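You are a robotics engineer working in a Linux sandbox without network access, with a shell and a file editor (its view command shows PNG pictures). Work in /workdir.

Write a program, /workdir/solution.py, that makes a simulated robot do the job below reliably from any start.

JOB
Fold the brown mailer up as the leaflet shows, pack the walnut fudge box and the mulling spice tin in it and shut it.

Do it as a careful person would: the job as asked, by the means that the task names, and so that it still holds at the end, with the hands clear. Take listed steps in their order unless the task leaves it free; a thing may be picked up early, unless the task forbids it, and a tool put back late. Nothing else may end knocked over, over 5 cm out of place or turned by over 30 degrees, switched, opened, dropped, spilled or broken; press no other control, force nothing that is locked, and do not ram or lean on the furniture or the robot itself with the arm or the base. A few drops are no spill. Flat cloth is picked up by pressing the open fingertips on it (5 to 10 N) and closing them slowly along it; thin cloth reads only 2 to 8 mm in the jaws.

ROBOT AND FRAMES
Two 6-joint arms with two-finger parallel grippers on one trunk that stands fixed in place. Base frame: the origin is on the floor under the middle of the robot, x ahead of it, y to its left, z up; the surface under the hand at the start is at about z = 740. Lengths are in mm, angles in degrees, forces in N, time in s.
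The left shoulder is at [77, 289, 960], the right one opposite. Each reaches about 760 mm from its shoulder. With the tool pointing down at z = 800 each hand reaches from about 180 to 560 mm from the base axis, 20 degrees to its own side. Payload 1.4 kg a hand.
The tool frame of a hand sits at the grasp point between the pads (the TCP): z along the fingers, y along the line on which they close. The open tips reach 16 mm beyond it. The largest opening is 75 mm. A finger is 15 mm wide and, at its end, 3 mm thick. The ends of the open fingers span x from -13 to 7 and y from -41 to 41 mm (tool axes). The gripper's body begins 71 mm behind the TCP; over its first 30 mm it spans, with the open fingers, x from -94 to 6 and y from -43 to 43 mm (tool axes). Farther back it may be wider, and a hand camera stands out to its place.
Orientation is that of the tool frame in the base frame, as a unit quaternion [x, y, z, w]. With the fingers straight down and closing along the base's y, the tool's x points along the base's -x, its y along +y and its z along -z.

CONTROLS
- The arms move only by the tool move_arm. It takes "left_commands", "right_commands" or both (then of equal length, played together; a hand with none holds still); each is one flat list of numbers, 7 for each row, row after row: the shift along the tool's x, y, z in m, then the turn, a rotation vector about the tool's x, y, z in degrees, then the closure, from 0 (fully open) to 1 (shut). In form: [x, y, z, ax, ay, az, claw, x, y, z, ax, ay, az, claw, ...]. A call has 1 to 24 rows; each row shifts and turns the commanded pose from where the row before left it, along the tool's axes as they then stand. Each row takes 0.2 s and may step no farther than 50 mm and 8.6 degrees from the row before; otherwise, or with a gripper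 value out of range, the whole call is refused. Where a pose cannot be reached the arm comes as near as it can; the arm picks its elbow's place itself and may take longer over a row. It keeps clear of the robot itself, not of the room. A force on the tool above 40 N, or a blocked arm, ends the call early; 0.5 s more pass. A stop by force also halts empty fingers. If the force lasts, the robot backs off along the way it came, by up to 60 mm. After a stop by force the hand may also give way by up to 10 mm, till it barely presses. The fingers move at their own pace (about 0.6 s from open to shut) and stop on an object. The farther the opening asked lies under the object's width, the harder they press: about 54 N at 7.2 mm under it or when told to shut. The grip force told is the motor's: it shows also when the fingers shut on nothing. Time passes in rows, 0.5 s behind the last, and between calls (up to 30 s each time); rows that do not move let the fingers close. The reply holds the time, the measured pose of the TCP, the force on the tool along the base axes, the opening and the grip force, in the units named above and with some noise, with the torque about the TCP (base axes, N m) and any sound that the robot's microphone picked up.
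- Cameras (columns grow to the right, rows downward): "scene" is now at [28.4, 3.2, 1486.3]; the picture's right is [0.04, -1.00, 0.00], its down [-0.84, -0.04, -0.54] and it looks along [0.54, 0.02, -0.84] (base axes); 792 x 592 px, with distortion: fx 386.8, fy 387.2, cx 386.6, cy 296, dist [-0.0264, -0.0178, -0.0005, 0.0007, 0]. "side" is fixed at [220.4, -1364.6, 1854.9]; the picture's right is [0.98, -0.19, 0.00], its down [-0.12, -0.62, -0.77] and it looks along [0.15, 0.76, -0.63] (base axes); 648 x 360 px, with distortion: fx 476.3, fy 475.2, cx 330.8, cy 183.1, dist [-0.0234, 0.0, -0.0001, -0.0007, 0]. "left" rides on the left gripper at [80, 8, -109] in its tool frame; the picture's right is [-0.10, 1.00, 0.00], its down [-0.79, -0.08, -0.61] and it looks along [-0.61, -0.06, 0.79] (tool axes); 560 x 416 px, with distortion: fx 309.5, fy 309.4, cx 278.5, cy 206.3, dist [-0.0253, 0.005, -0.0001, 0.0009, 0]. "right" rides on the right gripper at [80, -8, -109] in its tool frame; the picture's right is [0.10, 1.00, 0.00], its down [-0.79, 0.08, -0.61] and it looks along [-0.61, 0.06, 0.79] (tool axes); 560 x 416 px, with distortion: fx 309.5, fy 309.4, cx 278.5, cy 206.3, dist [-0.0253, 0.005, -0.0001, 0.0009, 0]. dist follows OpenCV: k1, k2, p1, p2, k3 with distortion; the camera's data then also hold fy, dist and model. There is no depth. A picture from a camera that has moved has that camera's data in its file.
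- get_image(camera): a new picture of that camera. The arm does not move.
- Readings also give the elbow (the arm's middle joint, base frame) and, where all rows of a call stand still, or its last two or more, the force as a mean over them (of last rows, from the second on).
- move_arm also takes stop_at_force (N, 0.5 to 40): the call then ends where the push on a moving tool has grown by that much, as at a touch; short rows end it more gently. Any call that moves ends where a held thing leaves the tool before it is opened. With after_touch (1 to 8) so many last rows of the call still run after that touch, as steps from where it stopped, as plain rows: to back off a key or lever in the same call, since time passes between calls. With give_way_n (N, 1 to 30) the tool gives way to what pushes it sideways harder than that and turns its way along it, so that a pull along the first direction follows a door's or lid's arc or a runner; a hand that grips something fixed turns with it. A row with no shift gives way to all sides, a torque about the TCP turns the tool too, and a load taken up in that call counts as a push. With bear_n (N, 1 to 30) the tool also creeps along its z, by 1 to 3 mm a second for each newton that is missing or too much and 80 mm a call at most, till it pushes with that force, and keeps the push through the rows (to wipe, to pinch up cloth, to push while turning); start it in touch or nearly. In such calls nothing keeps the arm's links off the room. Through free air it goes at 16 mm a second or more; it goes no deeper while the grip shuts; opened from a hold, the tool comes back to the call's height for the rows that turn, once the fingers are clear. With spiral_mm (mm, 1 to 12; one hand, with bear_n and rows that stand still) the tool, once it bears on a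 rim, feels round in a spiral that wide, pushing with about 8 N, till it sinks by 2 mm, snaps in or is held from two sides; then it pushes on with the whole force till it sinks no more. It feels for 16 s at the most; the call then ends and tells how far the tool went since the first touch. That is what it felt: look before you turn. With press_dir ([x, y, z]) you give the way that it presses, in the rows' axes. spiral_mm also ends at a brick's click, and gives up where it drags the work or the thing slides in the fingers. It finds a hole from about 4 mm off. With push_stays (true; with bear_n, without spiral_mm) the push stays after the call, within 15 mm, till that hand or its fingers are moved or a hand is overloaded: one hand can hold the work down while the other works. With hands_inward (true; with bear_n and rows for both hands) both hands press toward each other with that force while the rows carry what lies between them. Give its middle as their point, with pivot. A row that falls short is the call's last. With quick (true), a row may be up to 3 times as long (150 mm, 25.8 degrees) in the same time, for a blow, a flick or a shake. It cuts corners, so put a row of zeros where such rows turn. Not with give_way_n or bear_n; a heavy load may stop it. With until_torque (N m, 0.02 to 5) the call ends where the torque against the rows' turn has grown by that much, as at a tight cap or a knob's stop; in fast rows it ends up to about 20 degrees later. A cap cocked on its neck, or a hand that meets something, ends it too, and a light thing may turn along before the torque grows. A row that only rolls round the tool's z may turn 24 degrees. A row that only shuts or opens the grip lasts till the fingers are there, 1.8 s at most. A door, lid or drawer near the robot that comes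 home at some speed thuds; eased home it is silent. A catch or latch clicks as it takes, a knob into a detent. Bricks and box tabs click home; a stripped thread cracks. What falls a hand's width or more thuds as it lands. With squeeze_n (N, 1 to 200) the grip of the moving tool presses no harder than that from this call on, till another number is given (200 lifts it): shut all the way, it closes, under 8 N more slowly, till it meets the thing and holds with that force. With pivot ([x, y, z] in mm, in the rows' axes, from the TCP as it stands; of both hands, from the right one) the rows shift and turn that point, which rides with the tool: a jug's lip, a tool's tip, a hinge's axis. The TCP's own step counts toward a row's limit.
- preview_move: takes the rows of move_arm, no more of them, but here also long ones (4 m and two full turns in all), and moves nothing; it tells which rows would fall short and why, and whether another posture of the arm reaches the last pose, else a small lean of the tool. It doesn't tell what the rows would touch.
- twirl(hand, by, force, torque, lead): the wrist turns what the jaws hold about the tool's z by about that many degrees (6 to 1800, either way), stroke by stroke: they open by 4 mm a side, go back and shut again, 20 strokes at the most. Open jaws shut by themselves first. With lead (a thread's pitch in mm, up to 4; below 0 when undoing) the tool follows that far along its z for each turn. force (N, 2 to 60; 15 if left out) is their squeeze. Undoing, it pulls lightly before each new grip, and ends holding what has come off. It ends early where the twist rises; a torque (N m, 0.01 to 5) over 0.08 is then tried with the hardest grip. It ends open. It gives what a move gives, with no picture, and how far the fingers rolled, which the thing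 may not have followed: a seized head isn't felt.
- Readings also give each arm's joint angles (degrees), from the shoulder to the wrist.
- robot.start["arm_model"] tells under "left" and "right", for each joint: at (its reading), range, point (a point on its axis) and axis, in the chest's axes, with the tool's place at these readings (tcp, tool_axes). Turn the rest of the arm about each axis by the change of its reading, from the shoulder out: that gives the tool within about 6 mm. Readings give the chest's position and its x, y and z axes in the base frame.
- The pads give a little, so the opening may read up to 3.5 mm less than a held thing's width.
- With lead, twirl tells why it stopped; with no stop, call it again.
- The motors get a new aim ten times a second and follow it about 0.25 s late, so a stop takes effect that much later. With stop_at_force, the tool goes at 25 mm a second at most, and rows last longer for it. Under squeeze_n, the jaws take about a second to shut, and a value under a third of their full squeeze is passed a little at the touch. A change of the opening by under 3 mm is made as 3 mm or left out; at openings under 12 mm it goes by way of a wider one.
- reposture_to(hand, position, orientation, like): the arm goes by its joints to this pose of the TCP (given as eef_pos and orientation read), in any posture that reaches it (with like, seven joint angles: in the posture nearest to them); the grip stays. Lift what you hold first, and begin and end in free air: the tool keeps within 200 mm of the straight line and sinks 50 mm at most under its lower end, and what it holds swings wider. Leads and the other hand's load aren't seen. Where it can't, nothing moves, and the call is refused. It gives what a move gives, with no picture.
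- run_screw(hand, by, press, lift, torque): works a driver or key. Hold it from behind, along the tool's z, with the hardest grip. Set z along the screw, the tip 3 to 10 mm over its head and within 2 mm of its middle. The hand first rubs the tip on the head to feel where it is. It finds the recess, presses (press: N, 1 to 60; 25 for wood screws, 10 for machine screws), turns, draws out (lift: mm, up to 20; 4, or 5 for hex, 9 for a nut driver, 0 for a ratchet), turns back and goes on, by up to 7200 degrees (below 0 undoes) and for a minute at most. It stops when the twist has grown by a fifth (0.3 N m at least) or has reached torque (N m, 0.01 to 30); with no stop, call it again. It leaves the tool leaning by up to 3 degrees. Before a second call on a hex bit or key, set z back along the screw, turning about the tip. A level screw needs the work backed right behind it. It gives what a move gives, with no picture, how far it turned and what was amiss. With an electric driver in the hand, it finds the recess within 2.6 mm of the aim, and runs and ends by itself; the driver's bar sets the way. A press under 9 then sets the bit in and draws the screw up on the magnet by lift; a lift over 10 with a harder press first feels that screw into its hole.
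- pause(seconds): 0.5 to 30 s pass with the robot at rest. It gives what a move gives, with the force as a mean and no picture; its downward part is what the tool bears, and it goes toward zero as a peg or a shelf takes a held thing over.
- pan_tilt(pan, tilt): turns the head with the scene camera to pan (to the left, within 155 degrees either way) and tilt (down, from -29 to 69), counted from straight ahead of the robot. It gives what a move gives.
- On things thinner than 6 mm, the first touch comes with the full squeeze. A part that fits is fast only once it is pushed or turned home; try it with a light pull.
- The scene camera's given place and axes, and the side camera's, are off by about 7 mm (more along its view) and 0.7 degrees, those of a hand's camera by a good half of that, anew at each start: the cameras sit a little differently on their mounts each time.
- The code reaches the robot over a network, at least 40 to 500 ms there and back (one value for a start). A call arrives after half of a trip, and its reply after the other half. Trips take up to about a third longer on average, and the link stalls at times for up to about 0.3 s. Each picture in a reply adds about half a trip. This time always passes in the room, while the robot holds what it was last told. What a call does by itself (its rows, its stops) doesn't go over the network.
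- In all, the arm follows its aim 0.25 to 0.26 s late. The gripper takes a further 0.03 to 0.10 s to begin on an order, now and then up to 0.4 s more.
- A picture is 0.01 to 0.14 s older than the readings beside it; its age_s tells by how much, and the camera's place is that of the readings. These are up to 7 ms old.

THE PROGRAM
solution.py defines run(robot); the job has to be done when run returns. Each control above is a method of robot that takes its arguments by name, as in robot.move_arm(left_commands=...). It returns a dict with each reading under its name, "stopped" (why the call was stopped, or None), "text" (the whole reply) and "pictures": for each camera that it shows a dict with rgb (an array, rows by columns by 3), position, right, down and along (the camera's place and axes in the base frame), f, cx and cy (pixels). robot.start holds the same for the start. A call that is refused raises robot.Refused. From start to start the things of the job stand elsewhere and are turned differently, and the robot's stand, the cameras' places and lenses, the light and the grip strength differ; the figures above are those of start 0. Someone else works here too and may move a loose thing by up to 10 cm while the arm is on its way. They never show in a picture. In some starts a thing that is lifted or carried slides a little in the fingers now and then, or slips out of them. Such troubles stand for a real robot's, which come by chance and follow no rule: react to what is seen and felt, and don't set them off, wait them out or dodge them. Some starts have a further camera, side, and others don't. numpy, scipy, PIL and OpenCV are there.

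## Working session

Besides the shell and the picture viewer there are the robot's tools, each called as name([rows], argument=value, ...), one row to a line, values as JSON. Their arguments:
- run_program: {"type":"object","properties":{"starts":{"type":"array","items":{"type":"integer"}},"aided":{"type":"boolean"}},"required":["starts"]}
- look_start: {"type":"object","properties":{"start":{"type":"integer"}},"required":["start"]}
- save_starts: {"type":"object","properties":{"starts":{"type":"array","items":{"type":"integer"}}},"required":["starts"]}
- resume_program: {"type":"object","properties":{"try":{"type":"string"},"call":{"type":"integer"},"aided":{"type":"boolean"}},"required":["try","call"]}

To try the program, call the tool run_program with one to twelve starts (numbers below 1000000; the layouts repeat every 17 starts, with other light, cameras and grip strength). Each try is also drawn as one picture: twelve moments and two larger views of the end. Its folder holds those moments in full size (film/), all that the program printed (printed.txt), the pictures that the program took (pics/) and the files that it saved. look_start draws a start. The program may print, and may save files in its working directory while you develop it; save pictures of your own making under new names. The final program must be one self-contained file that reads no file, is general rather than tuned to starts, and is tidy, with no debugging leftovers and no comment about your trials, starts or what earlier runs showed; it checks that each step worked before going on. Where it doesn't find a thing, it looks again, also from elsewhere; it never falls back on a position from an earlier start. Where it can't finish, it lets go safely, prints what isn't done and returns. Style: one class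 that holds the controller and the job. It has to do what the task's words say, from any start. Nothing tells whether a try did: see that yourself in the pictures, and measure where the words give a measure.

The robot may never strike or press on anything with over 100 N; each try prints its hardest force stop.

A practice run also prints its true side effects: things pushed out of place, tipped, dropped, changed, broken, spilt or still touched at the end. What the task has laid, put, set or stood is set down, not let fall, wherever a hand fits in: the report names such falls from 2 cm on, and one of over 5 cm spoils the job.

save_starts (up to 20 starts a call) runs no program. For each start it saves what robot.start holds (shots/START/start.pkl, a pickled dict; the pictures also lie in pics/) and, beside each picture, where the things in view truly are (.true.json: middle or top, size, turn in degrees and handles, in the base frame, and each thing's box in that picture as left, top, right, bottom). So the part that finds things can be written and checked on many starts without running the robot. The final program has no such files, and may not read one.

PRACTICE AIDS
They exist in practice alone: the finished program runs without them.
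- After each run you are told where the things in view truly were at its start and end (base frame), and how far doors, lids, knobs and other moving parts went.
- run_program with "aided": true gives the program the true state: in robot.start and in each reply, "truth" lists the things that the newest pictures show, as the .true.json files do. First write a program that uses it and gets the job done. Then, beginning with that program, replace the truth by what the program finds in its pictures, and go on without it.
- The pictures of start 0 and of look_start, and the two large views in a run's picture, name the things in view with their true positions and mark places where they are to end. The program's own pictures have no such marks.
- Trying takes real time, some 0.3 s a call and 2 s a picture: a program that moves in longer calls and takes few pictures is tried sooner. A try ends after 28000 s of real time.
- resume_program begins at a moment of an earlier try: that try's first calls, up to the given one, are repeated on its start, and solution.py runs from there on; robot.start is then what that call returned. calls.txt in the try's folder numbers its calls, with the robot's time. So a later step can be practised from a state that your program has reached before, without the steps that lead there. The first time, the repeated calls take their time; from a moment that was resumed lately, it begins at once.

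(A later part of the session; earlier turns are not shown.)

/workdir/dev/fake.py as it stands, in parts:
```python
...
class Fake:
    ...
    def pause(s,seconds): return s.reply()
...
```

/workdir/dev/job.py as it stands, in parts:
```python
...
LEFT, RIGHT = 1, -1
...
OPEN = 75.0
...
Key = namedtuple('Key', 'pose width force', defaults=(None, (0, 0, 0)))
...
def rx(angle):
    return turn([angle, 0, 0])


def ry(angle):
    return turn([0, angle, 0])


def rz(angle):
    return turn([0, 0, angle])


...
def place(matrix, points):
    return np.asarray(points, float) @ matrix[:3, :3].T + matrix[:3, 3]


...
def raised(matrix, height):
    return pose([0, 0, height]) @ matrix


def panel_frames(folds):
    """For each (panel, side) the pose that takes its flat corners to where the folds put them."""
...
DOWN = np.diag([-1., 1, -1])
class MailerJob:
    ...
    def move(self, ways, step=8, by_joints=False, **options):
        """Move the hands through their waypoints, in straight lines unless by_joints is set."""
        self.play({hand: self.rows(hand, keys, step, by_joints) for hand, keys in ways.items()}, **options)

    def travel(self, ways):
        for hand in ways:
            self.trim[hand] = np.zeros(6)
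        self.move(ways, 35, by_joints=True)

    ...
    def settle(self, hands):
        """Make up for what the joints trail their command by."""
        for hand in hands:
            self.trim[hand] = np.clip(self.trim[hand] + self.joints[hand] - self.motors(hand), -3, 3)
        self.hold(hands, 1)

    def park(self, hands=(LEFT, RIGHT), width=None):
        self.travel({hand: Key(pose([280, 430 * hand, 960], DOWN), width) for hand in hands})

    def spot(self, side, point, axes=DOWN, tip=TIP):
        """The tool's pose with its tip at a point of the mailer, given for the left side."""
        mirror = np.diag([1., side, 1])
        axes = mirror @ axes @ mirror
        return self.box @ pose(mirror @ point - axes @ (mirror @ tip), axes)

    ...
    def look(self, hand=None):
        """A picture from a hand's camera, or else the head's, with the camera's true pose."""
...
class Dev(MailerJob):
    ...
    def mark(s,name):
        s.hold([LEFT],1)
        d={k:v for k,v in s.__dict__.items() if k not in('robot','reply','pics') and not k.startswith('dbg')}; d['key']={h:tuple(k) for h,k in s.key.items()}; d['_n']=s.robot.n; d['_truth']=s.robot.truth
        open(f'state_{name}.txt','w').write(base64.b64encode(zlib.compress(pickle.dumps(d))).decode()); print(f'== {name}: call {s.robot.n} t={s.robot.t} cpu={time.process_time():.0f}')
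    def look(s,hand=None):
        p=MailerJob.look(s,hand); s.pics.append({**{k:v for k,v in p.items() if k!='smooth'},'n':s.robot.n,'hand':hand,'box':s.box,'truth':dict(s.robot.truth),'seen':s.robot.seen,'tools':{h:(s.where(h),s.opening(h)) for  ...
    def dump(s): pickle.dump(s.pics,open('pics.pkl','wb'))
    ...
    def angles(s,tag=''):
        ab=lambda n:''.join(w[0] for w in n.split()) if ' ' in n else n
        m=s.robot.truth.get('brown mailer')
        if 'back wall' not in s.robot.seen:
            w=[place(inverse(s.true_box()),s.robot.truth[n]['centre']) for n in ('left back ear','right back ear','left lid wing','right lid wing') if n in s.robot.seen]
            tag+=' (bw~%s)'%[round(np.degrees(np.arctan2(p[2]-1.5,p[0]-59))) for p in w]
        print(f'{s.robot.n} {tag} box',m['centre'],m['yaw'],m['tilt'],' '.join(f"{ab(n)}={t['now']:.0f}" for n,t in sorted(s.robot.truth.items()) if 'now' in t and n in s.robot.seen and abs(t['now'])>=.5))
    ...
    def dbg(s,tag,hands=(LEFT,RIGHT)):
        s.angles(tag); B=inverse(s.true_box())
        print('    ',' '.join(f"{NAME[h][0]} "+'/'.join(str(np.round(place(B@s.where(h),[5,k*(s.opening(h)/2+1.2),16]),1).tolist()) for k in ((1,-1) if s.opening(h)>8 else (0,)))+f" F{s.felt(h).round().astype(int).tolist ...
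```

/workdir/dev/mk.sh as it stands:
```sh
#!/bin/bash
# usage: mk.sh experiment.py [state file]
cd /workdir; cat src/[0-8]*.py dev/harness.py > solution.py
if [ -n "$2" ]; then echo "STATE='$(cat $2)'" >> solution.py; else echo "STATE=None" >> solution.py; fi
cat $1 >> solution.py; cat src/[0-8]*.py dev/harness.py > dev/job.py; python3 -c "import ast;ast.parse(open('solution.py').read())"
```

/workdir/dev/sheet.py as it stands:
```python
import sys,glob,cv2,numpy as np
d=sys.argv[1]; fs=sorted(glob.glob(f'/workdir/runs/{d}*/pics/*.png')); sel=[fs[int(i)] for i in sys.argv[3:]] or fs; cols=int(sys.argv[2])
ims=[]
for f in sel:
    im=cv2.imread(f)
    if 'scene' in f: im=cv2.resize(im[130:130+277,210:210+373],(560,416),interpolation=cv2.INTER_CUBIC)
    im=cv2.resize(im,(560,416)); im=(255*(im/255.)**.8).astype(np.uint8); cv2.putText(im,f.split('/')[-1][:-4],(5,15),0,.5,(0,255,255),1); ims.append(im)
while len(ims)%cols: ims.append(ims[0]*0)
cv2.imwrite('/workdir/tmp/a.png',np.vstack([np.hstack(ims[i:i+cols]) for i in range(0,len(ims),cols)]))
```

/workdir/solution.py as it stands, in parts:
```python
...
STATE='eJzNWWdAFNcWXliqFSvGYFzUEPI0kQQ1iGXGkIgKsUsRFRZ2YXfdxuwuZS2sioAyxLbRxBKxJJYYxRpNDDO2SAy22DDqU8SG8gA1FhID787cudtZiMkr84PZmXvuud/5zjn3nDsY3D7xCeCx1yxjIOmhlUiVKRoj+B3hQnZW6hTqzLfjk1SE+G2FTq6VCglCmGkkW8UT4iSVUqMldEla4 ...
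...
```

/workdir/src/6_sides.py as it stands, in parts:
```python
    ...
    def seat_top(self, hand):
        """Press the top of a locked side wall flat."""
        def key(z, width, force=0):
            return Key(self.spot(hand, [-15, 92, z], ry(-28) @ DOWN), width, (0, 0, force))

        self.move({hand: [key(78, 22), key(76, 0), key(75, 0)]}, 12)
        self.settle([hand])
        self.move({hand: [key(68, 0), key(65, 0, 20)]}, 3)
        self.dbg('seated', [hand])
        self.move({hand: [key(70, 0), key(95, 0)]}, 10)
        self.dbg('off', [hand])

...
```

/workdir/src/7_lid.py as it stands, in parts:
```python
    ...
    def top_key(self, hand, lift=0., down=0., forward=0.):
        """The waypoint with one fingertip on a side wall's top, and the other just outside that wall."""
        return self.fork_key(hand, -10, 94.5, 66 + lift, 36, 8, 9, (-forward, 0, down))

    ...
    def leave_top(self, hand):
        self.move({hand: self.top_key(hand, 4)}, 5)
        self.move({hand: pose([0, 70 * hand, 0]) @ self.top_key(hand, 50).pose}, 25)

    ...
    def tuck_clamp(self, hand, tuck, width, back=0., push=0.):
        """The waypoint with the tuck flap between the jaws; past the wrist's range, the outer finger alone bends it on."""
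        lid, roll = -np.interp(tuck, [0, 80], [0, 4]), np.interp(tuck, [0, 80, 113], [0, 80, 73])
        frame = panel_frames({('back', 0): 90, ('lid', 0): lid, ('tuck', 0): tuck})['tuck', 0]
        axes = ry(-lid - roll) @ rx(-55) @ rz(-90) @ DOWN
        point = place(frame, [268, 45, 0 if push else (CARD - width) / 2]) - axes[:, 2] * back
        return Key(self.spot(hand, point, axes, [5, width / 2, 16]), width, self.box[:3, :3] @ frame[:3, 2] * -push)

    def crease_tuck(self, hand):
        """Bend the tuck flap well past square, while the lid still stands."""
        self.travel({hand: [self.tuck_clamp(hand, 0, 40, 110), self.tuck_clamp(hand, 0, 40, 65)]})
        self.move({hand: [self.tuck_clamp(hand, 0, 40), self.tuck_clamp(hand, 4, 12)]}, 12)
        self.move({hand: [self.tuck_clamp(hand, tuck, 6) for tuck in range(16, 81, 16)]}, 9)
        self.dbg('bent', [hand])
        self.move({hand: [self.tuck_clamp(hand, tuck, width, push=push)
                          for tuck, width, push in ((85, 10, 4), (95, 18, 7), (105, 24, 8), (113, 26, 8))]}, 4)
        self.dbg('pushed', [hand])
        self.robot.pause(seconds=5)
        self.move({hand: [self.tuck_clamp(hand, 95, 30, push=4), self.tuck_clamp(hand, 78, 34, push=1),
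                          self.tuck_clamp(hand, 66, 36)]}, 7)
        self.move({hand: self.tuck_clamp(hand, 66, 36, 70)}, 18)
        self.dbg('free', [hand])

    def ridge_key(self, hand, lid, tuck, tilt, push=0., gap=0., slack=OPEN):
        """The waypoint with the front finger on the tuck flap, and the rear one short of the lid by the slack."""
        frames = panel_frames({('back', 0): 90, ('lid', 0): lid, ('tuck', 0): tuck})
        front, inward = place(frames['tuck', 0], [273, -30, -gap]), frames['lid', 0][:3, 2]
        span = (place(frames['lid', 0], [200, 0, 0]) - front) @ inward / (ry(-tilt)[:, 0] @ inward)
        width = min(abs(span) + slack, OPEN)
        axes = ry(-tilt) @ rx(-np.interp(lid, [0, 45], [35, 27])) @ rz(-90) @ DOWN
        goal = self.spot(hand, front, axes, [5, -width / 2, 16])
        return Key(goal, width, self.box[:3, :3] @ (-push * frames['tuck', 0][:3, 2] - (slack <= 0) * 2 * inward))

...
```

resume_program(try="056_start4", call=278, aided=true)

```text
start 4: the program ran to its end; ended at 800 s after 67 calls; force stops 0; side effects: none; picture: runs/059_start4/film.png
truly, at the start (base frame, mm): brown mailer middle [272.0, -24.0, 741.0], turned -107.0 degrees; walnut fudge box middle [328.0, 281.0, 750.0], turned -102.0 degrees; brown mailer inside top [276.0, -25.0, 743.0], turned -107.0 degrees; mulling spice tin middle [344.0, -349.0, 749.0], turned -73.0 degrees; brown mailer left outer wall middle [309.0, 101.0, 741.0], turned to -0.0 degrees (shut 90.0, open 0.0); brown mailer left wall top middle [319.0, 134.0, 741.0], turned to 0.0 degrees (shut 90.0, open 0.0); brown mailer left inner wall middle [329.0, 167.0, 741.0], turned to 0.0 degrees (shut 90.0, open 0.0); brown mailer left back ear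 middle [392.0, 67.0, 741.0], turned to 0.0 degrees (shut 90.0, open 0.0); brown mailer left front ear middle [221.0, 118.0, 741.0], turned to -0.0 degrees (shut 90.0, open 0.0); brown mailer back wall middle [359.0, -49.0, 741.0], turned to -0.0 degrees (shut 90.0, open 0.0); brown mailer front wall middle [186.0, 2.0, 741.0], turned to 0.0 degrees (shut 90.0, open 0.0); brown mailer right back ear middle [324.0, -165.0, 741.0], turned to 0.0 degrees (shut 90.0, open 0.0); brown mailer right outer wall middle [236.0, -148.0, 741.0], turned to -0.0 degrees (shut 90.0, open 0.0); brown mailer left lid wing middle [477.0, 31.0, 741.0], turned to 0.0 degrees (shut 90.0, open 0.0); brown mailer right wall top middle [226.0, -182.0, 741.0], turned to 0.0 degrees (shut 90.0, open 0.0); brown mailer right inner wall middle [216.0, -215.0, 741.0], turned to 0.0 degrees (shut 90.0, open 0.0)
truly, at the end (base frame, mm): brown mailer middle [397.0, 0.0, 741.0], turned -90.0 degrees; walnut fudge box middle [406.0, -4.0, 753.0], turned -90.0 degrees; mulling spice tin middle [406.0, -2.0, 772.0], turned 90.0 degrees; teal t-shirt middle [506.0, -629.0, 774.0], its own corners (two of the hem, then the upper outer ends) [[506.0, -698.0, 742.0], [507.0, -641.0, 741.0], [600.0, -601.0, 741.0], [425.0, -688.0, 745.0]], the middle of its top edge [512.0, -538.0, 741.0], 21% lying open; brown mailer right wall top middle [397.0, -95.0, 804.0], turned to 92.8 degrees (shut 90.0, open 0.0); brown mailer right lid wing middle [394.0, -85.0, 818.0], turned to 94.4 degrees (shut 90.0, open 0.0); brown mailer left wall top middle [398.0, 95.0, 805.0], turned to 87.0 degrees (shut 90.0, open 0.0); brown mailer left lid wing middle [394.0, 86.0, 818.0], turned to 93.0 degrees (shut 90.0,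 open 0.0); brown mailer right outer wall middle [397.0, -99.0, 773.0], turned to 89.6 degrees (shut 90.0, open 0.0); brown mailer left outer wall middle [398.0, 98.0, 773.0], turned to 89.6 degrees (shut 90.0, open 0.0); brown mailer tuck flap middle [333.0, 0.0, 862.0], turned to 50.4 degrees (shut 90.0, open 0.0)
truly, parts that move: brown mailer left outer wall turns from 90 (shut) to 0 (open) degrees: -0 at the start, -0 to 89.6 on the way, 89.6 at the end; brown mailer left wall top turns from 90 (shut) to 0 (open) degrees: 0 at the start, 0 to 87.1 on the way, 87 at the end; brown mailer left inner wall turns from 90 (shut) to 0 (open) degrees: 0 at the start, 0 to 92.3 on the way, 92.3 at the end; brown mailer left back ear turns from 90 (shut) to 0 (open) degrees: 0 at the start, 0 to 0 on the way, 0 at the end; brown mailer left front ear turns from 90 (shut) to 0 (open) degrees: -0 at the start, -0 to -0 on the way, -0 at the end; brown mailer back wall turns from 90 (shut) to 0 (open) degrees: -0 at the start, -0 to 91.2 on the way, 91.2 at the end; brown mailer front wall turns from 90 (shut) to 0 (open) degrees: 0 at the start, 0 to 91.2 on the way, 91 at the end; brown mailer right back ear turns from 90 (shut) to 0 (open) degrees: 0 at the start, 0 to 0 on the way, 0 at the end
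] -89.0 0 bw=88 fw=89 liw=92 llw=93 low=90 lwt=87 lid=-5 riw=86 rlw=161 row=90 rwt=93 tf=51
     r [42.5,-45.1,121.4] F[-2,-1,0] w0 g45
317 loose box [395.0, 0.0, 742.0] -89.0 0 bw=89 fw=89 liw=92 llw=93 low=90 lwt=87 lid=-1 riw=86 rlw=94 row=90 rwt=93 tf=51
     r [14.8,-174.0,135.1] F[0,1,-1] w0 g45
322 free box [395.0, 0.0, 741.0] -89.0 0 bw=89 fw=89 liw=92 llw=93 low=90 lwt=87 lid=-1 riw=86 rlw=94 row=90 rwt=93 tf=51
325 top box [395.0, 0.0, 741.0] -89.0 0 bw=89 fw=89 liw=92 llw=93 low=90 lwt=87 lid=-1 riw=86 rlw=94 row=90 rwt=93 tf=51
     r [-9.5,-93.7,65.8]/[-9.5,-104.3,58.1] F[1,-1,14] w11 g4
== wings: call 326 t=749.0 cpu=2
328 22/80 box [395.0, 0.0, 741.0] -89.0 0 bw=91 fw=89 liw=92 llw=93 low=90 lwt=87 lid=26 riw=86 rlw=94 row=90 rwt=93 tf=76
     l [54.2,-30.0,173.4]/[-22.2,-29.6,162.9] F[2,-2,4] w75 g0 r [-9.5,-93.5,65.8]/[-9.6,-104.0,58.2] F[-1,-1,14] w11 g4
329 42/103 box [395.0, 0.0, 741.0] -89.0 0 bw=91 fw=89 liw=92 llw=93 low=90 lwt=87 lid=48 riw=86 rlw=94 row=90 rwt=93 tf=96
     l [29.6,-26.8,138.2]/[-45.3,-26.8,118.6] F[-2,-1,5] w75 g1 r [-9.4,-93.5,65.8]/[-9.5,-104.0,58.2] F[-2,-1,14] w11 g4
331 48/114 box [398.0, 0.0, 741.0] -90.0 0 bw=89 fw=89 liw=92 llw=93 low=90 lwt=87 lid=55 riw=86 rlw=94 row=90 rwt=93 tf=113
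     l [8.3,-26.3,121.4]/[-40.6,-27.2,105.1] F[-6,4,3] w49 g2 r [-9.0,-93.6,65.6]/[-8.9,-104.0,57.9] F[-4,-2,14] w11 g4
332 68/111 box [398.0, 0.0, 741.0] -90.0 0 bw=90 fw=89 liw=92 llw=93 low=90 lwt=87 lid=68 riw=86 rlw=94 row=90 rwt=93 tf=112
     l [-0.7,-29.7,92.7]/[-48.8,-30.6,72.1] F[-1,1,3] w50 g1 r [-8.9,-93.7,65.6]/[-8.8,-104.1,57.9] F[-3,-2,15] w11 g4
333 73 box [398.0, 0.0, 741.0] -90.0 0 bw=91 fw=89 liw=92 llw=93 low=90 lwt=87 lid=68 riw=86 rlw=94 row=90 rwt=93 tf=72
     l [-1.9,-32.2,90.1]/[-78.4,-32.7,77.5] F[2,0,2] w75 g0 r [-9.4,-92.2,65.8]/[-9.3,-102.5,58.2] F[1,0,12] w10 g3
== tucked: call 335 t=767.3 cpu=2
336 shut box [398.0, 0.0, 741.0] -90.0 0 bw=91 fw=91 llw=93 low=90 lwt=87 lid=87 rlw=94 row=90 rwt=93 tf=45
     l [-35.5,-30.1,69.7]/[-112.9,-30.6,66.0] F[-2,4,16] w75 g0 r [-9.3,-92.3,65.7]/[-9.1,-102.6,58.1] F[0,-2,12] w10 g3
339 dwelt box [398.0, 0.0, 741.0] -90.0 0 bw=91 fw=91 llw=93 low=90 lwt=87 lid=87 rlw=94 row=90 rwt=93 tf=39
     l [-35.7,-30.4,69.4]/[-113.1,-30.8,65.6] F[-2,3,16] w75 g0
343 end (bw~[129, 129]) box [397.0, 0.0, 741.0] -90.0 0 llw=93 low=90 lwt=87 rlw=94 row=90 rwt=93 tf=50
345 end (bw~[129, 129]) box [397.0, 0.0, 741.0] -90.0 0 llw=93 low=90 lwt=87 rlw=94 row=90 rwt=93 tf=50
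```

```bash
cd /workdir; head -32 runs/059_start4/printed.txt | cut -c1-190; python3 dev/sheet.py 059 3
```

```text
282 seated box [395.0, -1.0, 741.0] -90.0 0 bw=91 fw=89 liw=92 llw=-10 low=90 lwt=87 riw=86 rlw=-9 row=90 rwt=94
     r [-17.3,-89.4,64.7] F[-2,-1,22] w0 g25
283 off box [395.0, -1.0, 741.0] -90.0 0 bw=91 fw=89 liw=92 llw=-10 low=90 lwt=87 riw=86 rlw=-9 row=90 rwt=93
     r [-18.6,-91.2,91.0] F[1,0,-1] w0 g25
292 bent box [396.0, -2.0, 741.0] -90.0 0 bw=89 fw=90 liw=92 llw=-10 low=90 lwt=87 lid=0 riw=86 rlw=-9 row=90 rwt=93 tf=69
     l [34.8,45.8,193.1] F[-2,2,3] w6 g5
293 pushed box [396.0, -2.0, 741.0] -90.0 0 bw=89 fw=90 liw=92 llw=-10 low=90 lwt=87 lid=1 riw=86 rlw=-9 row=90 rwt=93 tf=78
     l [39.1,45.6,187.7]/[30.9,45.1,160.2] F[-1,1,6] w26 g4
296 free box [396.0, -2.0, 741.0] -90.0 0 bw=90 fw=90 liw=92 llw=-10 low=90 lwt=87 lid=2 riw=86 rlw=-9 row=90 rwt=93 tf=51
     l [9.0,102.4,228.8]/[-8.8,102.2,194.2] F[2,-1,-1] w36 g0
300 wing box [396.0, -1.0, 741.0] -90.0 0 bw=88 fw=90 liw=92 llw=158 low=90 lwt=87 lid=-5 rlw=-9 row=90 rwt=93 tf=51
     l [42.1,44.3,119.1] F[-2,1,0] w0 g45
301 dwelt box [396.0, -1.0, 741.0] -90.0 0 bw=88 fw=90 liw=92 llw=159 low=90 lwt=87 lid=-5 rlw=-9 row=90 rwt=93 tf=51
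     l [42.1,44.3,119.1] F[-2,1,0] w0 g45
302 loose box [396.0, -1.0, 741.0] -90.0 0 bw=89 fw=90 liw=92 llw=93 low=90 lwt=87 lid=-1 rlw=-9 row=90 rwt=93 tf=51
     l [17.5,173.8,134.1] F[-2,-2,1] w0 g46
307 free box [395.0, -1.0, 741.0] -90.0 0 bw=89 fw=90 liw=92 llw=93 low=90 lwt=87 lid=-1 riw=86 rlw=-9 row=90 rwt=93 tf=51
315 wing box [395.0, 0.0, 741.0] -89.0 0 bw=88 fw=89 liw=92 llw=93 low=90 lwt=87 lid=-5 riw=86 rlw=161 row=90 rwt=93 tf=51
     r [42.5,-45.1,121.4] F[-2,-1,0] w0 g45
316 dwelt box [395.0, 0.0, 741.0] -89.0 0 bw=88 fw=89 liw=92 llw=93 low=90 lwt=87 lid=-5 riw=86 rlw=161 row=90 rwt=93 tf=51
     r [42.5,-45.1,121.4] F[-2,-1,0] w0 g45
317 loose box [395.0, 0.0, 742.0] -89.0 0 bw=89 fw=89 liw=92 llw=93 low=90 lwt=87 lid=-1 riw=86 rlw=94 row=90 rwt=93 tf=51
     r [14.8,-174.0,135.1] F[0,1,-1] w0 g45
322 free box [395.0, 0.0, 741.0] -89.0 0 bw=89 fw=89 liw=92 llw=93 low=90 lwt=87 lid=-1 riw=86 rlw=94 row=90 rwt=93 tf=51
325 top box [395.0, 0.0, 741.0] -89.0 0 bw=89 fw=89 liw=92 llw=93 low=90 lwt=87 lid=-1 riw=86 rlw=94 row=90 rwt=93 tf=51
     r [-9.5,-93.7,65.8]/[-9.5,-104.3,58.1] F[1,-1,14] w11 g4
== wings: call 326 t=749.0 cpu=2
328 22/80 box [395.0, 0.0, 741.0] -89.0 0 bw=91 fw=89 liw=92 llw=93 low=90 lwt=87 lid=26 riw=86 rlw=94 row=90 rwt=93 tf=76
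     l [54.2,-30.0,173.4]/[-22.2,-29.6,162.9] F[2,-2,4] w75 g0 r [-9.5,-93.5,65.8]/[-9.6,-104.0,58.2] F[-1,-1,14] w11 g4
329 42/103 box [395.0, 0.0, 741.0] -89.0 0 bw=91 fw=89 liw=92 llw=93 low=90 lwt=87 lid=48 riw=86 rlw=94 row=90 rwt=93 tf=96
     l [29.6,-26.8,138.2]/[-45.3,-26.8,118.6] F[-2,-1,5] w75 g1 r [-9.4,-93.5,65.8]/[-9.5,-104.0,58.2] F[-2,-1,14] w11 g4
331 48/114 box [398.0, 0.0, 741.0] -90.0 0 bw=89 fw=89 liw=92 llw=93 low=90 lwt=87 lid=55 riw=86 rlw=94 row=90 rwt=93 tf=113
```

View /workdir/tmp/a.png

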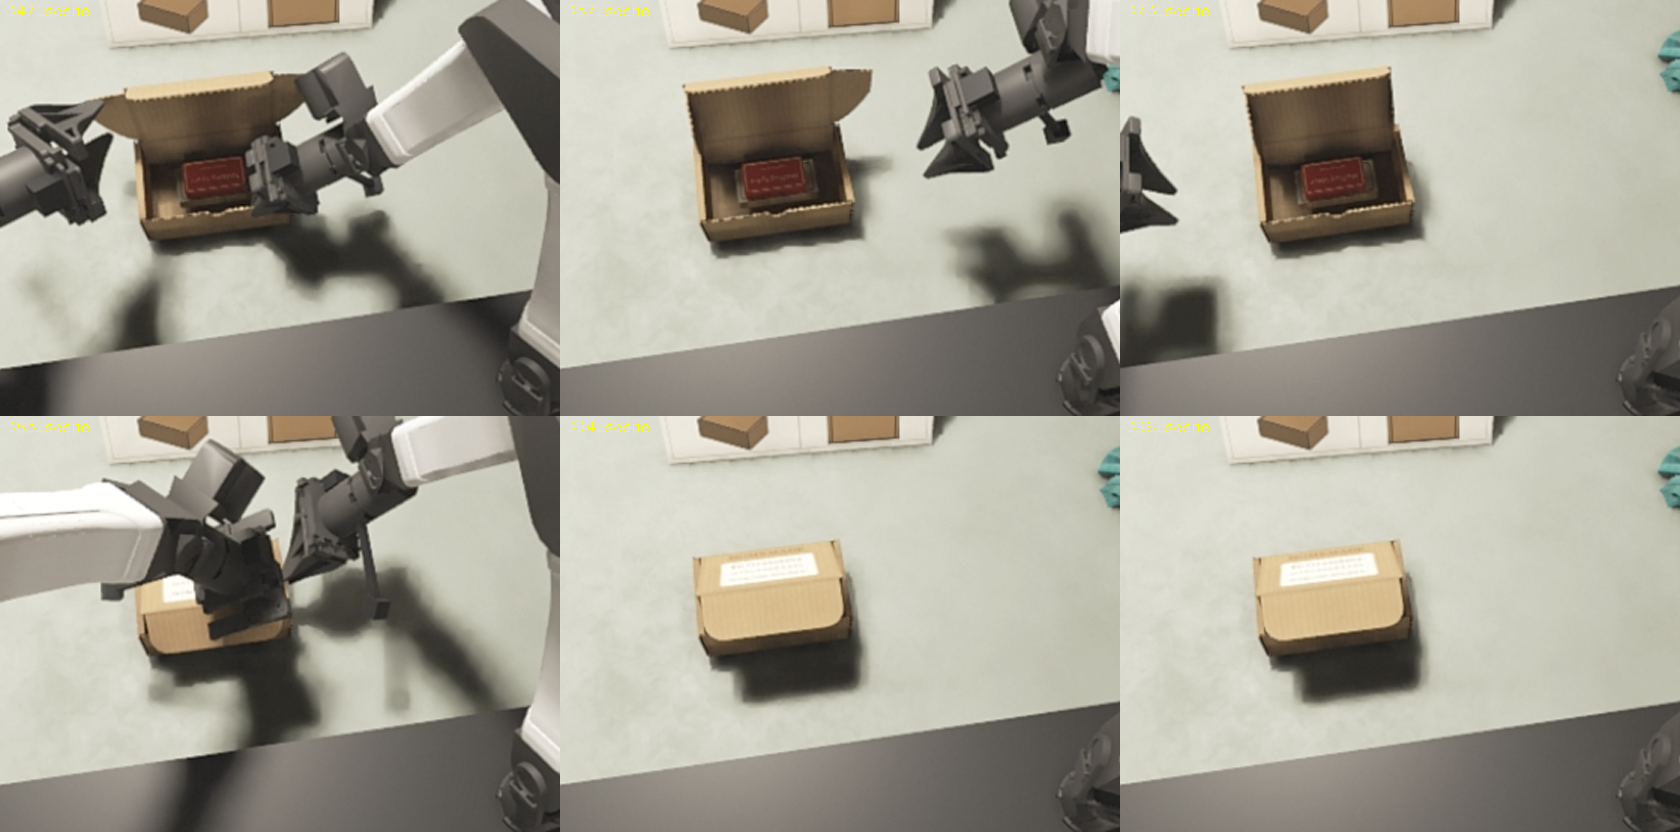

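```bash
cd /workdir && python3 - <<'E'
s=open('src/7_lid.py').read()
s=s.replace("np.interp(tuck, [0, 80, 113], [0, 80, 73])","np.interp(tuck, [0, 80, 110], [0, 78, 58])").replace("((85, 10, 4), (95, 18, 7), (105, 24, 8), (113, 26, 8))","((85, 12, 4), (93, 24, 6), (102, 35, 7), (110, 44, 7))")
s=s.replace("self.tuck_clamp(hand, 95, 30, push=4), self.tuck_clamp(hand, 78, 34, push=1),\n                          self.tuck_clamp(hand, 66, 36)]","self.tuck_clamp(hand, 92, 44, push=4), self.tuck_clamp(hand, 72, 40, push=1),\n                          self.tuck_clamp(hand, 60, 36)]").replace("self.tuck_clamp(hand, 66, 36, 70)","self.tuck_clamp(hand, 60, 36, 70)")
a=s.index('    def ridge_key(')
new='''    def ridge_key(self, hand, lid, tuck, tilt, push=0., press=0., radius=37, gap=0., slack=OPEN):
        """The waypoint with the front finger on the tuck flap, and the rear one on the lid or short of it by the slack."""
        frames = panel_frames({('back', 0): 90, ('lid', 0): lid, ('tuck', 0): tuck})
        front, inward = place(frames['tuck', 0], [236 + radius, -30, -gap]), frames['lid', 0][:3, 2]
        span = (place(frames['lid', 0], [200, 0, 0]) - front) @ inward / (ry(-tilt)[:, 0] @ inward)
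        width = min(abs(span) + (-1 if press else slack), OPEN)
        axes = ry(-tilt) @ rx(-np.interp(lid, [0, 45], [35, 27])) @ rz(-90) @ DOWN
        goal = self.spot(hand, front, axes, [5, -width / 2, 16])
        return Key(goal, width, self.box[:3, :3] @ (-push * frames['tuck', 0][:3, 2] - press * inward))

    def lid_key(self, hand, lid, radius, tilt, force=0., gap=0.):
        """The waypoint with the rear one of the open fingers on the lid."""
        rear = place(panel_frames({('back', 0): 90, ('lid', 0): lid})['lid', 0], [122 + radius, -25, -gap])
        goal = self.spot(hand, rear, ry(-tilt) @ rx(-27) @ rz(-90) @ DOWN, [5, 25, 16])
        return Key(goal, 50, (0, 0, force))

    def tuck_in(self, hand):
        """Swing the lid down, bend the tuck flap toward it, and steer the flap in behind the front wall."""
        def keys(*stages, **options):
            return {hand: [self.ridge_key(hand, *stage, **options) for stage in stages]}

        start = self.ridge_key(hand, 0, 55, 14, gap=12)
        self.travel({hand: [start._replace(pose=raised(start.pose, 35))]})
        self.move({hand: [start] + keys((0, 62, 12, 1), (10, 72, 8, 3), (22, 80, 8, 4))[hand]}, 11, squeeze_n=200)
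        self.dbg('22/80')
        self.move(keys((34, 92, 12, 5), (42, 103, 16, 6)), 9)
        self.dbg('42/103')
        self.move({**keys((48, 114, 18, 7), slack=8), -hand: self.top_key(-hand, -.5, 18, 4)}, 5)
        self.settle([hand])
        self.dbg('48/114')
        self.move(keys((56, 114, 18, 6, 1), (63, 114, 20, 5, 2), (68, 112, 22, 5, 3, 35)), 4)
        self.dbg('68/112')
        self.move({**keys((73, 108, 19, 5, 5, 26), (77, 102, 15, 3, 6, 18)), -hand: self.top_key(-hand, -.5, 16, 1)}, 3)
        self.dbg('77/102')

    def press_lid(self, hand):
        self.move({hand: [self.lid_key(hand, 79, 73, 6, 6), self.lid_key(hand, 83, 88, 2, 6)]}, 5)
        self.dbg('83')
        self.move({hand: [self.lid_key(hand, 86, 100, 0, 7), self.lid_key(hand, 90, 102, 0, 12, -1)]}, 5)
        self.dbg('shut')
        self.leave_top(-hand)
        self.robot.pause(seconds=8)
        self.dbg('dwelt', [hand])
        self.move({hand: [self.lid_key(hand, 90, 102, 0, 0, gap) for gap in (2, 12)]}, 4)
        self.dbg('off', [hand])
        self.move({hand: self.lid_key(hand, 90, 102, 0, 0, 70)}, 20)
'''
open('src/7_lid.py','w').write(s[:a]+new)
s=open('src/6_sides.py').read()
s=s.replace("key(65, 0, 20)","key(65, 0, 15)").replace("[-15, 92, z]","[-15, 92.5, z]")
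open('src/6_sides.py','w').write(s)
E
cat > dev/e33.py <<'E'
def run(robot):
    j=Dev(robot,STATE)
    try: job(j)
    except Stuck as e: print('STUCK',e); j.dbg('stuck')
    j.dump()
def job(j):
    j.tuck_in(LEFT); j.press_lid(LEFT); j.park(); j.look(); j.angles('end'); j.robot.pause(seconds=10); j.look(); j.angles('end'); j.mark('shut')
E
dev/mk.sh dev/e33.py runs/059_start4/state_wings.txt;  python3 dev/fake.py 4 | grep -i -E "stuck|error|end box" | cut -c1-150
```

```text
342 end box [395.0, 0.0, 741.0] -89.0 0 bw=89 fw=89 lbe=90 lfe=90 liw=92 llw=93 low=90 lwt=87 lid=-1 rbe=90 rfe=90 riw=86 rlw=94 row=90 rwt=93 tf=51
344 end box [395.0, 0.0, 741.0] -89.0 0 bw=89 fw=89 lbe=90 lfe=90 liw=92 llw=93 low=90 lwt=87 lid=-1 rbe=90 rfe=90 riw=86 rlw=94 row=90 rwt=93 tf=51
```

resume_program(try="059_start4", call=326, aided=true)

```text
start 4: the program ran to its end; ended at 801 s after 19 calls; force stops 0; side effects: none; picture: runs/060_start4/film.png
truly, at the start (base frame, mm): brown mailer middle [272.0, -24.0, 741.0], turned -107.0 degrees; walnut fudge box middle [328.0, 281.0, 750.0], turned -102.0 degrees; brown mailer inside top [276.0, -25.0, 743.0], turned -107.0 degrees; mulling spice tin middle [344.0, -349.0, 749.0], turned -73.0 degrees; brown mailer left outer wall middle [309.0, 101.0, 741.0], turned to -0.0 degrees (shut 90.0, open 0.0); brown mailer left wall top middle [319.0, 134.0, 741.0], turned to 0.0 degrees (shut 90.0, open 0.0); brown mailer left inner wall middle [329.0, 167.0, 741.0], turned to 0.0 degrees (shut 90.0, open 0.0); brown mailer left back ear middle [392.0, 67.0, 741.0], turned to 0.0 degrees (shut 90.0, open 0.0); brown mailer left front ear middle [221.0, 118.0, 741.0], turned to -0.0 degrees (shut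 90.0, open 0.0); brown mailer back wall middle [359.0, -49.0, 741.0], turned to -0.0 degrees (shut 90.0, open 0.0); brown mailer front wall middle [186.0, 2.0, 741.0], turned to 0.0 degrees (shut 90.0, open 0.0); brown mailer right back ear middle [324.0, -165.0, 741.0], turned to 0.0 degrees (shut 90.0, open 0.0); brown mailer right outer wall middle [236.0, -148.0, 741.0], turned to -0.0 degrees (shut 90.0, open 0.0); brown mailer left lid wing middle [477.0, 31.0, 741.0], turned to 0.0 degrees (shut 90.0, open 0.0); brown mailer right wall top middle [226.0, -182.0, 741.0], turned to 0.0 degrees (shut 90.0, open 0.0); brown mailer right inner wall middle [216.0, -215.0, 741.0], turned to 0.0 degrees (shut 90.0, open 0.0)
truly, at the end (base frame, mm): brown mailer middle [403.0, 0.0, 741.0], turned -91.0 degrees; teal t-shirt middle [506.0, -629.0, 774.0], its own corners (two of the hem, then the upper outer ends) [[506.0, -698.0, 742.0], [507.0, -641.0, 741.0], [600.0, -601.0, 741.0], [425.0, -688.0, 745.0]], the middle of its top edge [512.0, -538.0, 741.0], 21% lying open; brown mailer right wall top middle [401.0, -96.0, 804.0], turned to 92.8 degrees (shut 90.0, open 0.0); brown mailer left wall top middle [405.0, 95.0, 805.0], turned to 87.0 degrees (shut 90.0, open 0.0); brown mailer right outer wall middle [401.0, -99.0, 773.0], turned to 89.6 degrees (shut 90.0, open 0.0); brown mailer left outer wall middle [405.0, 98.0, 773.0], turned to 89.6 degrees (shut 90.0, open 0.0); brown mailer right inner wall middle [401.0, -92.0, 773.0], turned to 86.6 degrees (shut 90.0, open 0.0); brown mailer right lid wing middle [402.0, -86.0, 779.0], turned to 94.4 degrees (shut 90.0, open 0.0); brown mailer left inner wall middle [405.0, 91.0, 774.0], turned to 92.3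 degrees (shut 90.0, open 0.0); brown mailer left lid wing middle [405.0, 85.0, 779.0], turned to 93.0 degrees (shut 90.0, open 0.0)
truly, parts that move: brown mailer left outer wall turns from 90 (shut) to 0 (open) degrees: -0 at the start, -0 to 89.6 on the way, 89.6 at the end; brown mailer left wall top turns from 90 (shut) to 0 (open) degrees: 0 at the start, 0 to 87.1 on the way, 87 at the end; brown mailer left inner wall turns from 90 (shut) to 0 (open) degrees: 0 at the start, 0 to 92.3 on the way, 92.3 at the end; brown mailer left back ear turns from 90 (shut) to 0 (open) degrees: 0 at the start, 0 to 0 on the way, 0 at the end; brown mailer left front ear turns from 90 (shut) to 0 (open) degrees: -0 at the start, -0 to -0 on the way, -0 at the end; brown mailer back wall turns from 90 (shut) to 0 (open) degrees: -0 at the start, -0 to 91.2 on the way, 91.2 at the end; brown mailer front wall turns from 90 (shut) to 0 (open) degrees: 0 at the start, 0 to 90.2 on the way, 89.2 at the end; brown mailer right back ear turns from 90 (shut) to 0 (open) degrees: 0 at the start, 0 to 0 on the way, 0 at the end
328 22/80 box [395.0, 0.0, 741.0] -89.0 0 bw=91 fw=89 liw=92 llw=93 low=90 lwt=87 lid=26 riw=86 rlw=94 row=90 rwt=93 tf=74
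     l [53.8,-30.2,173.7]/[-22.6,-29.9,163.2] F[2,-1,4] w75 g0 r [-9.3,-93.6,66.0]/[-9.4,-104.1,58.4] F[1,0,14] w11 g4
329 42/103 box [395.0, 0.0, 741.0] -89.0 0 bw=91 fw=89 liw=92 llw=93 low=90 lwt=87 lid=50 riw=86 rlw=94 row=90 rwt=93 tf=95
     l [29.2,-27.4,137.4]/[-45.8,-27.4,117.8] F[-2,0,4] w75 g2 r [-9.2,-93.5,66.0]/[-9.3,-104.0,58.4] F[-1,-1,14] w11 g3
331 48/114 box [403.0, 0.0, 741.0] -91.0 0 bw=89 fw=89 liw=92 llw=93 low=90 lwt=87 lid=56 riw=86 rlw=94 row=90 rwt=93 tf=103
     l [4.3,-25.7,122.0]/[-45.4,-27.6,105.5] F[-4,4,2] w50 g1 r [-8.9,-93.9,65.8]/[-8.6,-104.4,58.1] F[-1,-1,13] w11 g3
332 68/112 box [403.0, 0.0, 741.0] -91.0 0 bw=90 fw=90 liw=92 llw=93 low=90 lwt=87 lid=68 riw=86 rlw=94 row=90 rwt=93 tf=106
     l [-6.4,-30.7,93.6]/[-53.8,-32.9,73.6] F[-3,2,3] w49 g3 r [-8.8,-93.9,65.8]/[-8.4,-104.4,58.1] F[-3,-1,13] w11 g4
333 77/102 box [403.0, 0.0, 741.0] -91.0 0 bw=91 fw=90 liw=92 llw=93 low=90 lwt=87 lid=72 riw=86 rlw=94 row=90 rwt=93 tf=116
     l [-12.6,-33.0,87.0]/[-53.0,-34.3,74.0] F[-1,2,4] w40 g7 r [-9.2,-92.8,66.1]/[-8.8,-103.4,58.5] F[0,-1,12] w11 g4
334 83 box [403.0, 0.0, 741.0] -91.0 0 bw=91 fw=90 liw=92 llw=93 low=90 lwt=87 lid=83 riw=86 rlw=94 row=90 rwt=93 tf=96
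     l [-29.9,-29.2,76.2]/[-82.2,-30.9,73.1] F[1,1,2] w50 g1 r [-9.3,-92.8,66.1]/[-8.9,-103.4,58.5] F[-2,-1,11] w11 g4
335 shut box [403.0, 0.0, 741.0] -91.0 0 bw=91 fw=89 liw=92 llw=93 low=90 lwt=87 lid=91 riw=86 rlw=94 row=90 rwt=93 tf=88
     l [-48.4,-25.8,63.1]/[-100.6,-27.4,62.4] F[0,0,12] w50 g0 r [-9.2,-92.8,66.1]/[-8.8,-103.4,58.5] F[-1,0,11] w11 g3
338 dwelt box [403.0, 0.0, 741.0] -91.0 0 bw=91 fw=89 liw=92 llw=93 low=90 lwt=87 lid=91 riw=87 rlw=94 row=90 rwt=93 tf=88
     l [-48.5,-25.7,63.1]/[-100.7,-27.3,62.4] F[1,1,12] w50 g0
339 off box [403.0, 0.0, 741.0] -91.0 0 bw=91 fw=89 liw=92 llw=93 low=90 lwt=87 lid=91 riw=87 rlw=94 row=90 rwt=93 tf=88
     l [-51.3,-30.7,76.6]/[-103.5,-32.3,76.4] F[0,0,-1] w50 g0
342 end (bw~[147, 147]) box [403.0, 0.0, 741.0] -91.0 0 liw=92 llw=93 low=90 lwt=87 riw=87 rlw=94 row=90 rwt=93
344 end (bw~[147, 147]) box [403.0, 0.0, 741.0] -91.0 0 liw=92 llw=93 low=90 lwt=87 riw=87 rlw=94 row=90 rwt=93
== shut: call 345 t=800.8 cpu=1
```

View /workdir/runs/060_start4/film.png

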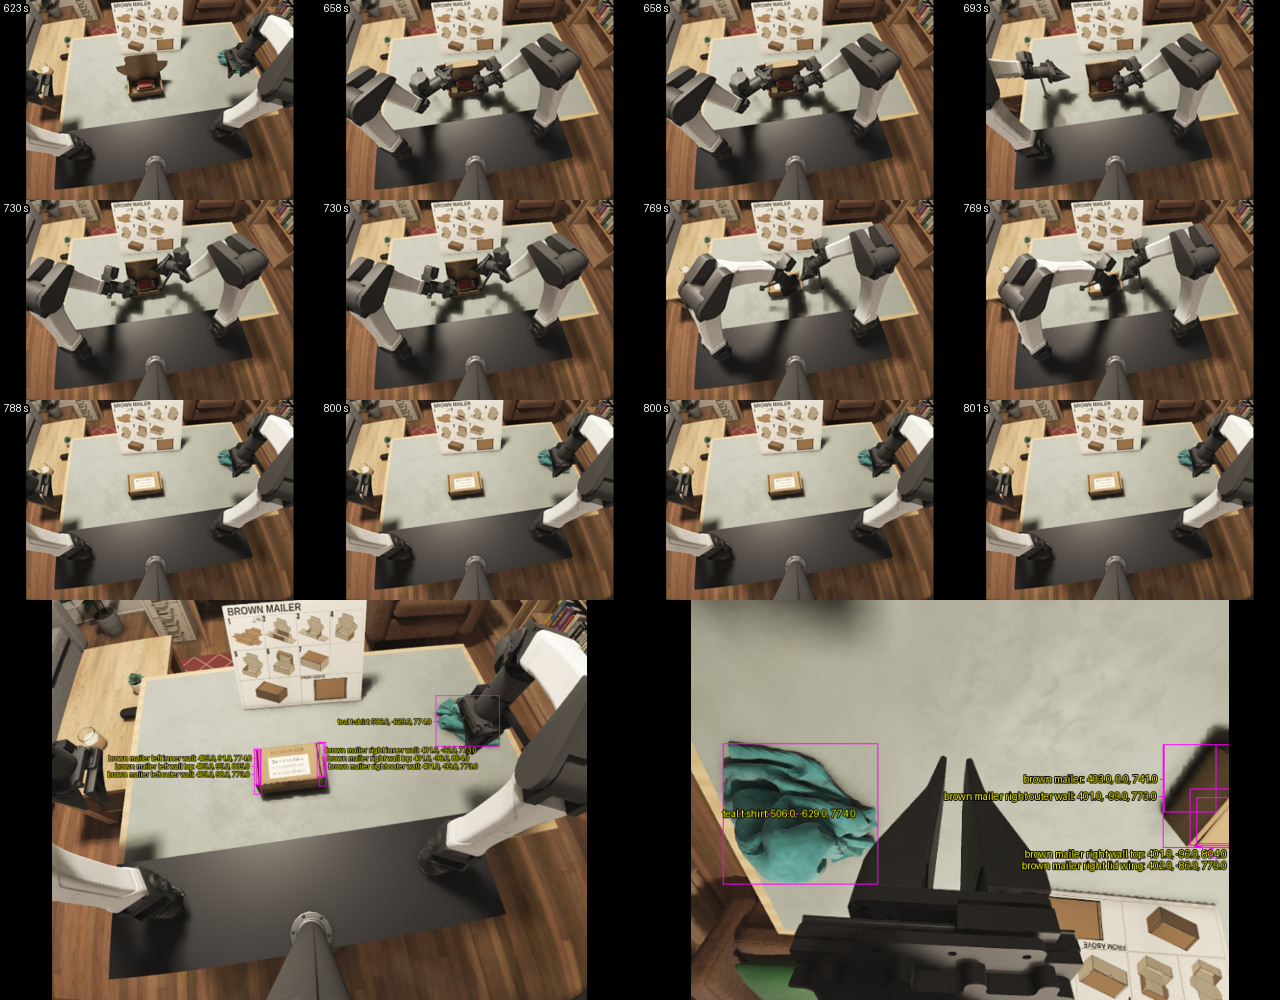

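```bash
cd /workdir; cp -r src src_060; ls runs/060_start4/pics; python3 - <<'E'
import pickle,glob,os
for f in sorted(glob.glob('runs/*/pics.pkl')):
    P=pickle.load(open(f,'rb')); print(f,len(P),sum(p['hand'] is None for p in P),[k for k in P[0] if k not in ('rgb','position','right','down','along','f','cx','cy')] if P and '060' in f else '')
E
```

```text
397_scene.json
397_scene.png
399_scene.json
399_scene.png
runs/016_start9/pics.pkl 26 2 
runs/017_start9/pics.pkl 3 2 
runs/022_start9/pics.pkl 1 1 
runs/023_start9/pics.pkl 1 1 
runs/026_start9/pics.pkl 4 4 
runs/031_start9/pics.pkl 2 2 
runs/033_start9/pics.pkl 1 1 
runs/035_start9/pics.pkl 1 1 
runs/036_start9/pics.pkl 2 2 
runs/038_start9/pics.pkl 6 2 
runs/041_start9/pics.pkl 3 1 
runs/042_start9/pics.pkl 3 1 
runs/043_start9/pics.pkl 1 0 
runs/044_start9/pics.pkl 1 1 
runs/048_start9/pics.pkl 2 0 
runs/049_start0/pics.pkl 22 1 
runs/049_start14/pics.pkl 29 5 
runs/049_start8/pics.pkl 30 6 
runs/050_start14/pics.pkl 28 4 
runs/050_start4/pics.pkl 28 4 
runs/050_start8/pics.pkl 28 4 
runs/051_start4/pics.pkl 2 2 
runs/052_start9/pics.pkl 1 1 
runs/053_start9/pics.pkl 1 1 
runs/054_start4/pics.pkl 6 6 
runs/055_start4/pics.pkl 3 3 
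runs/056_start4/pics.pkl 8 8 
runs/057_start4/pics.pkl 4 4 
runs/058_start4/pics.pkl 4 4 
runs/059_start4/pics.pkl 6 6 
runs/060_start4/pics.pkl 2 2 ['fy', 'dist', 'model', 'age_s', 'pose', 'n', 'hand', 'box', 'truth', 'seen', 'tools', 'q']
```

```bash
cd /workdir && python3 - <<'E'
import cv2,numpy as np
ims=[cv2.resize(cv2.imread(f'shots/{n}/pics/000_scene.png')[60:460],(495,250),interpolation=cv2.INTER_AREA) for n in range(17)]
for n,i in enumerate(ims): cv2.putText(i,str(n),(5,20),0,.7,(0,255,255),2)
ims+= [ims[0]*0]*3
cv2.imwrite('tmp/a.png',np.vstack([np.hstack(ims[k:k+4]) for k in range(0,20,4)]))
E
sed -n '/^119/,/^129/p' runs/054_start4/printed.txt | cut -c1-170
```

```text
(no output)
```

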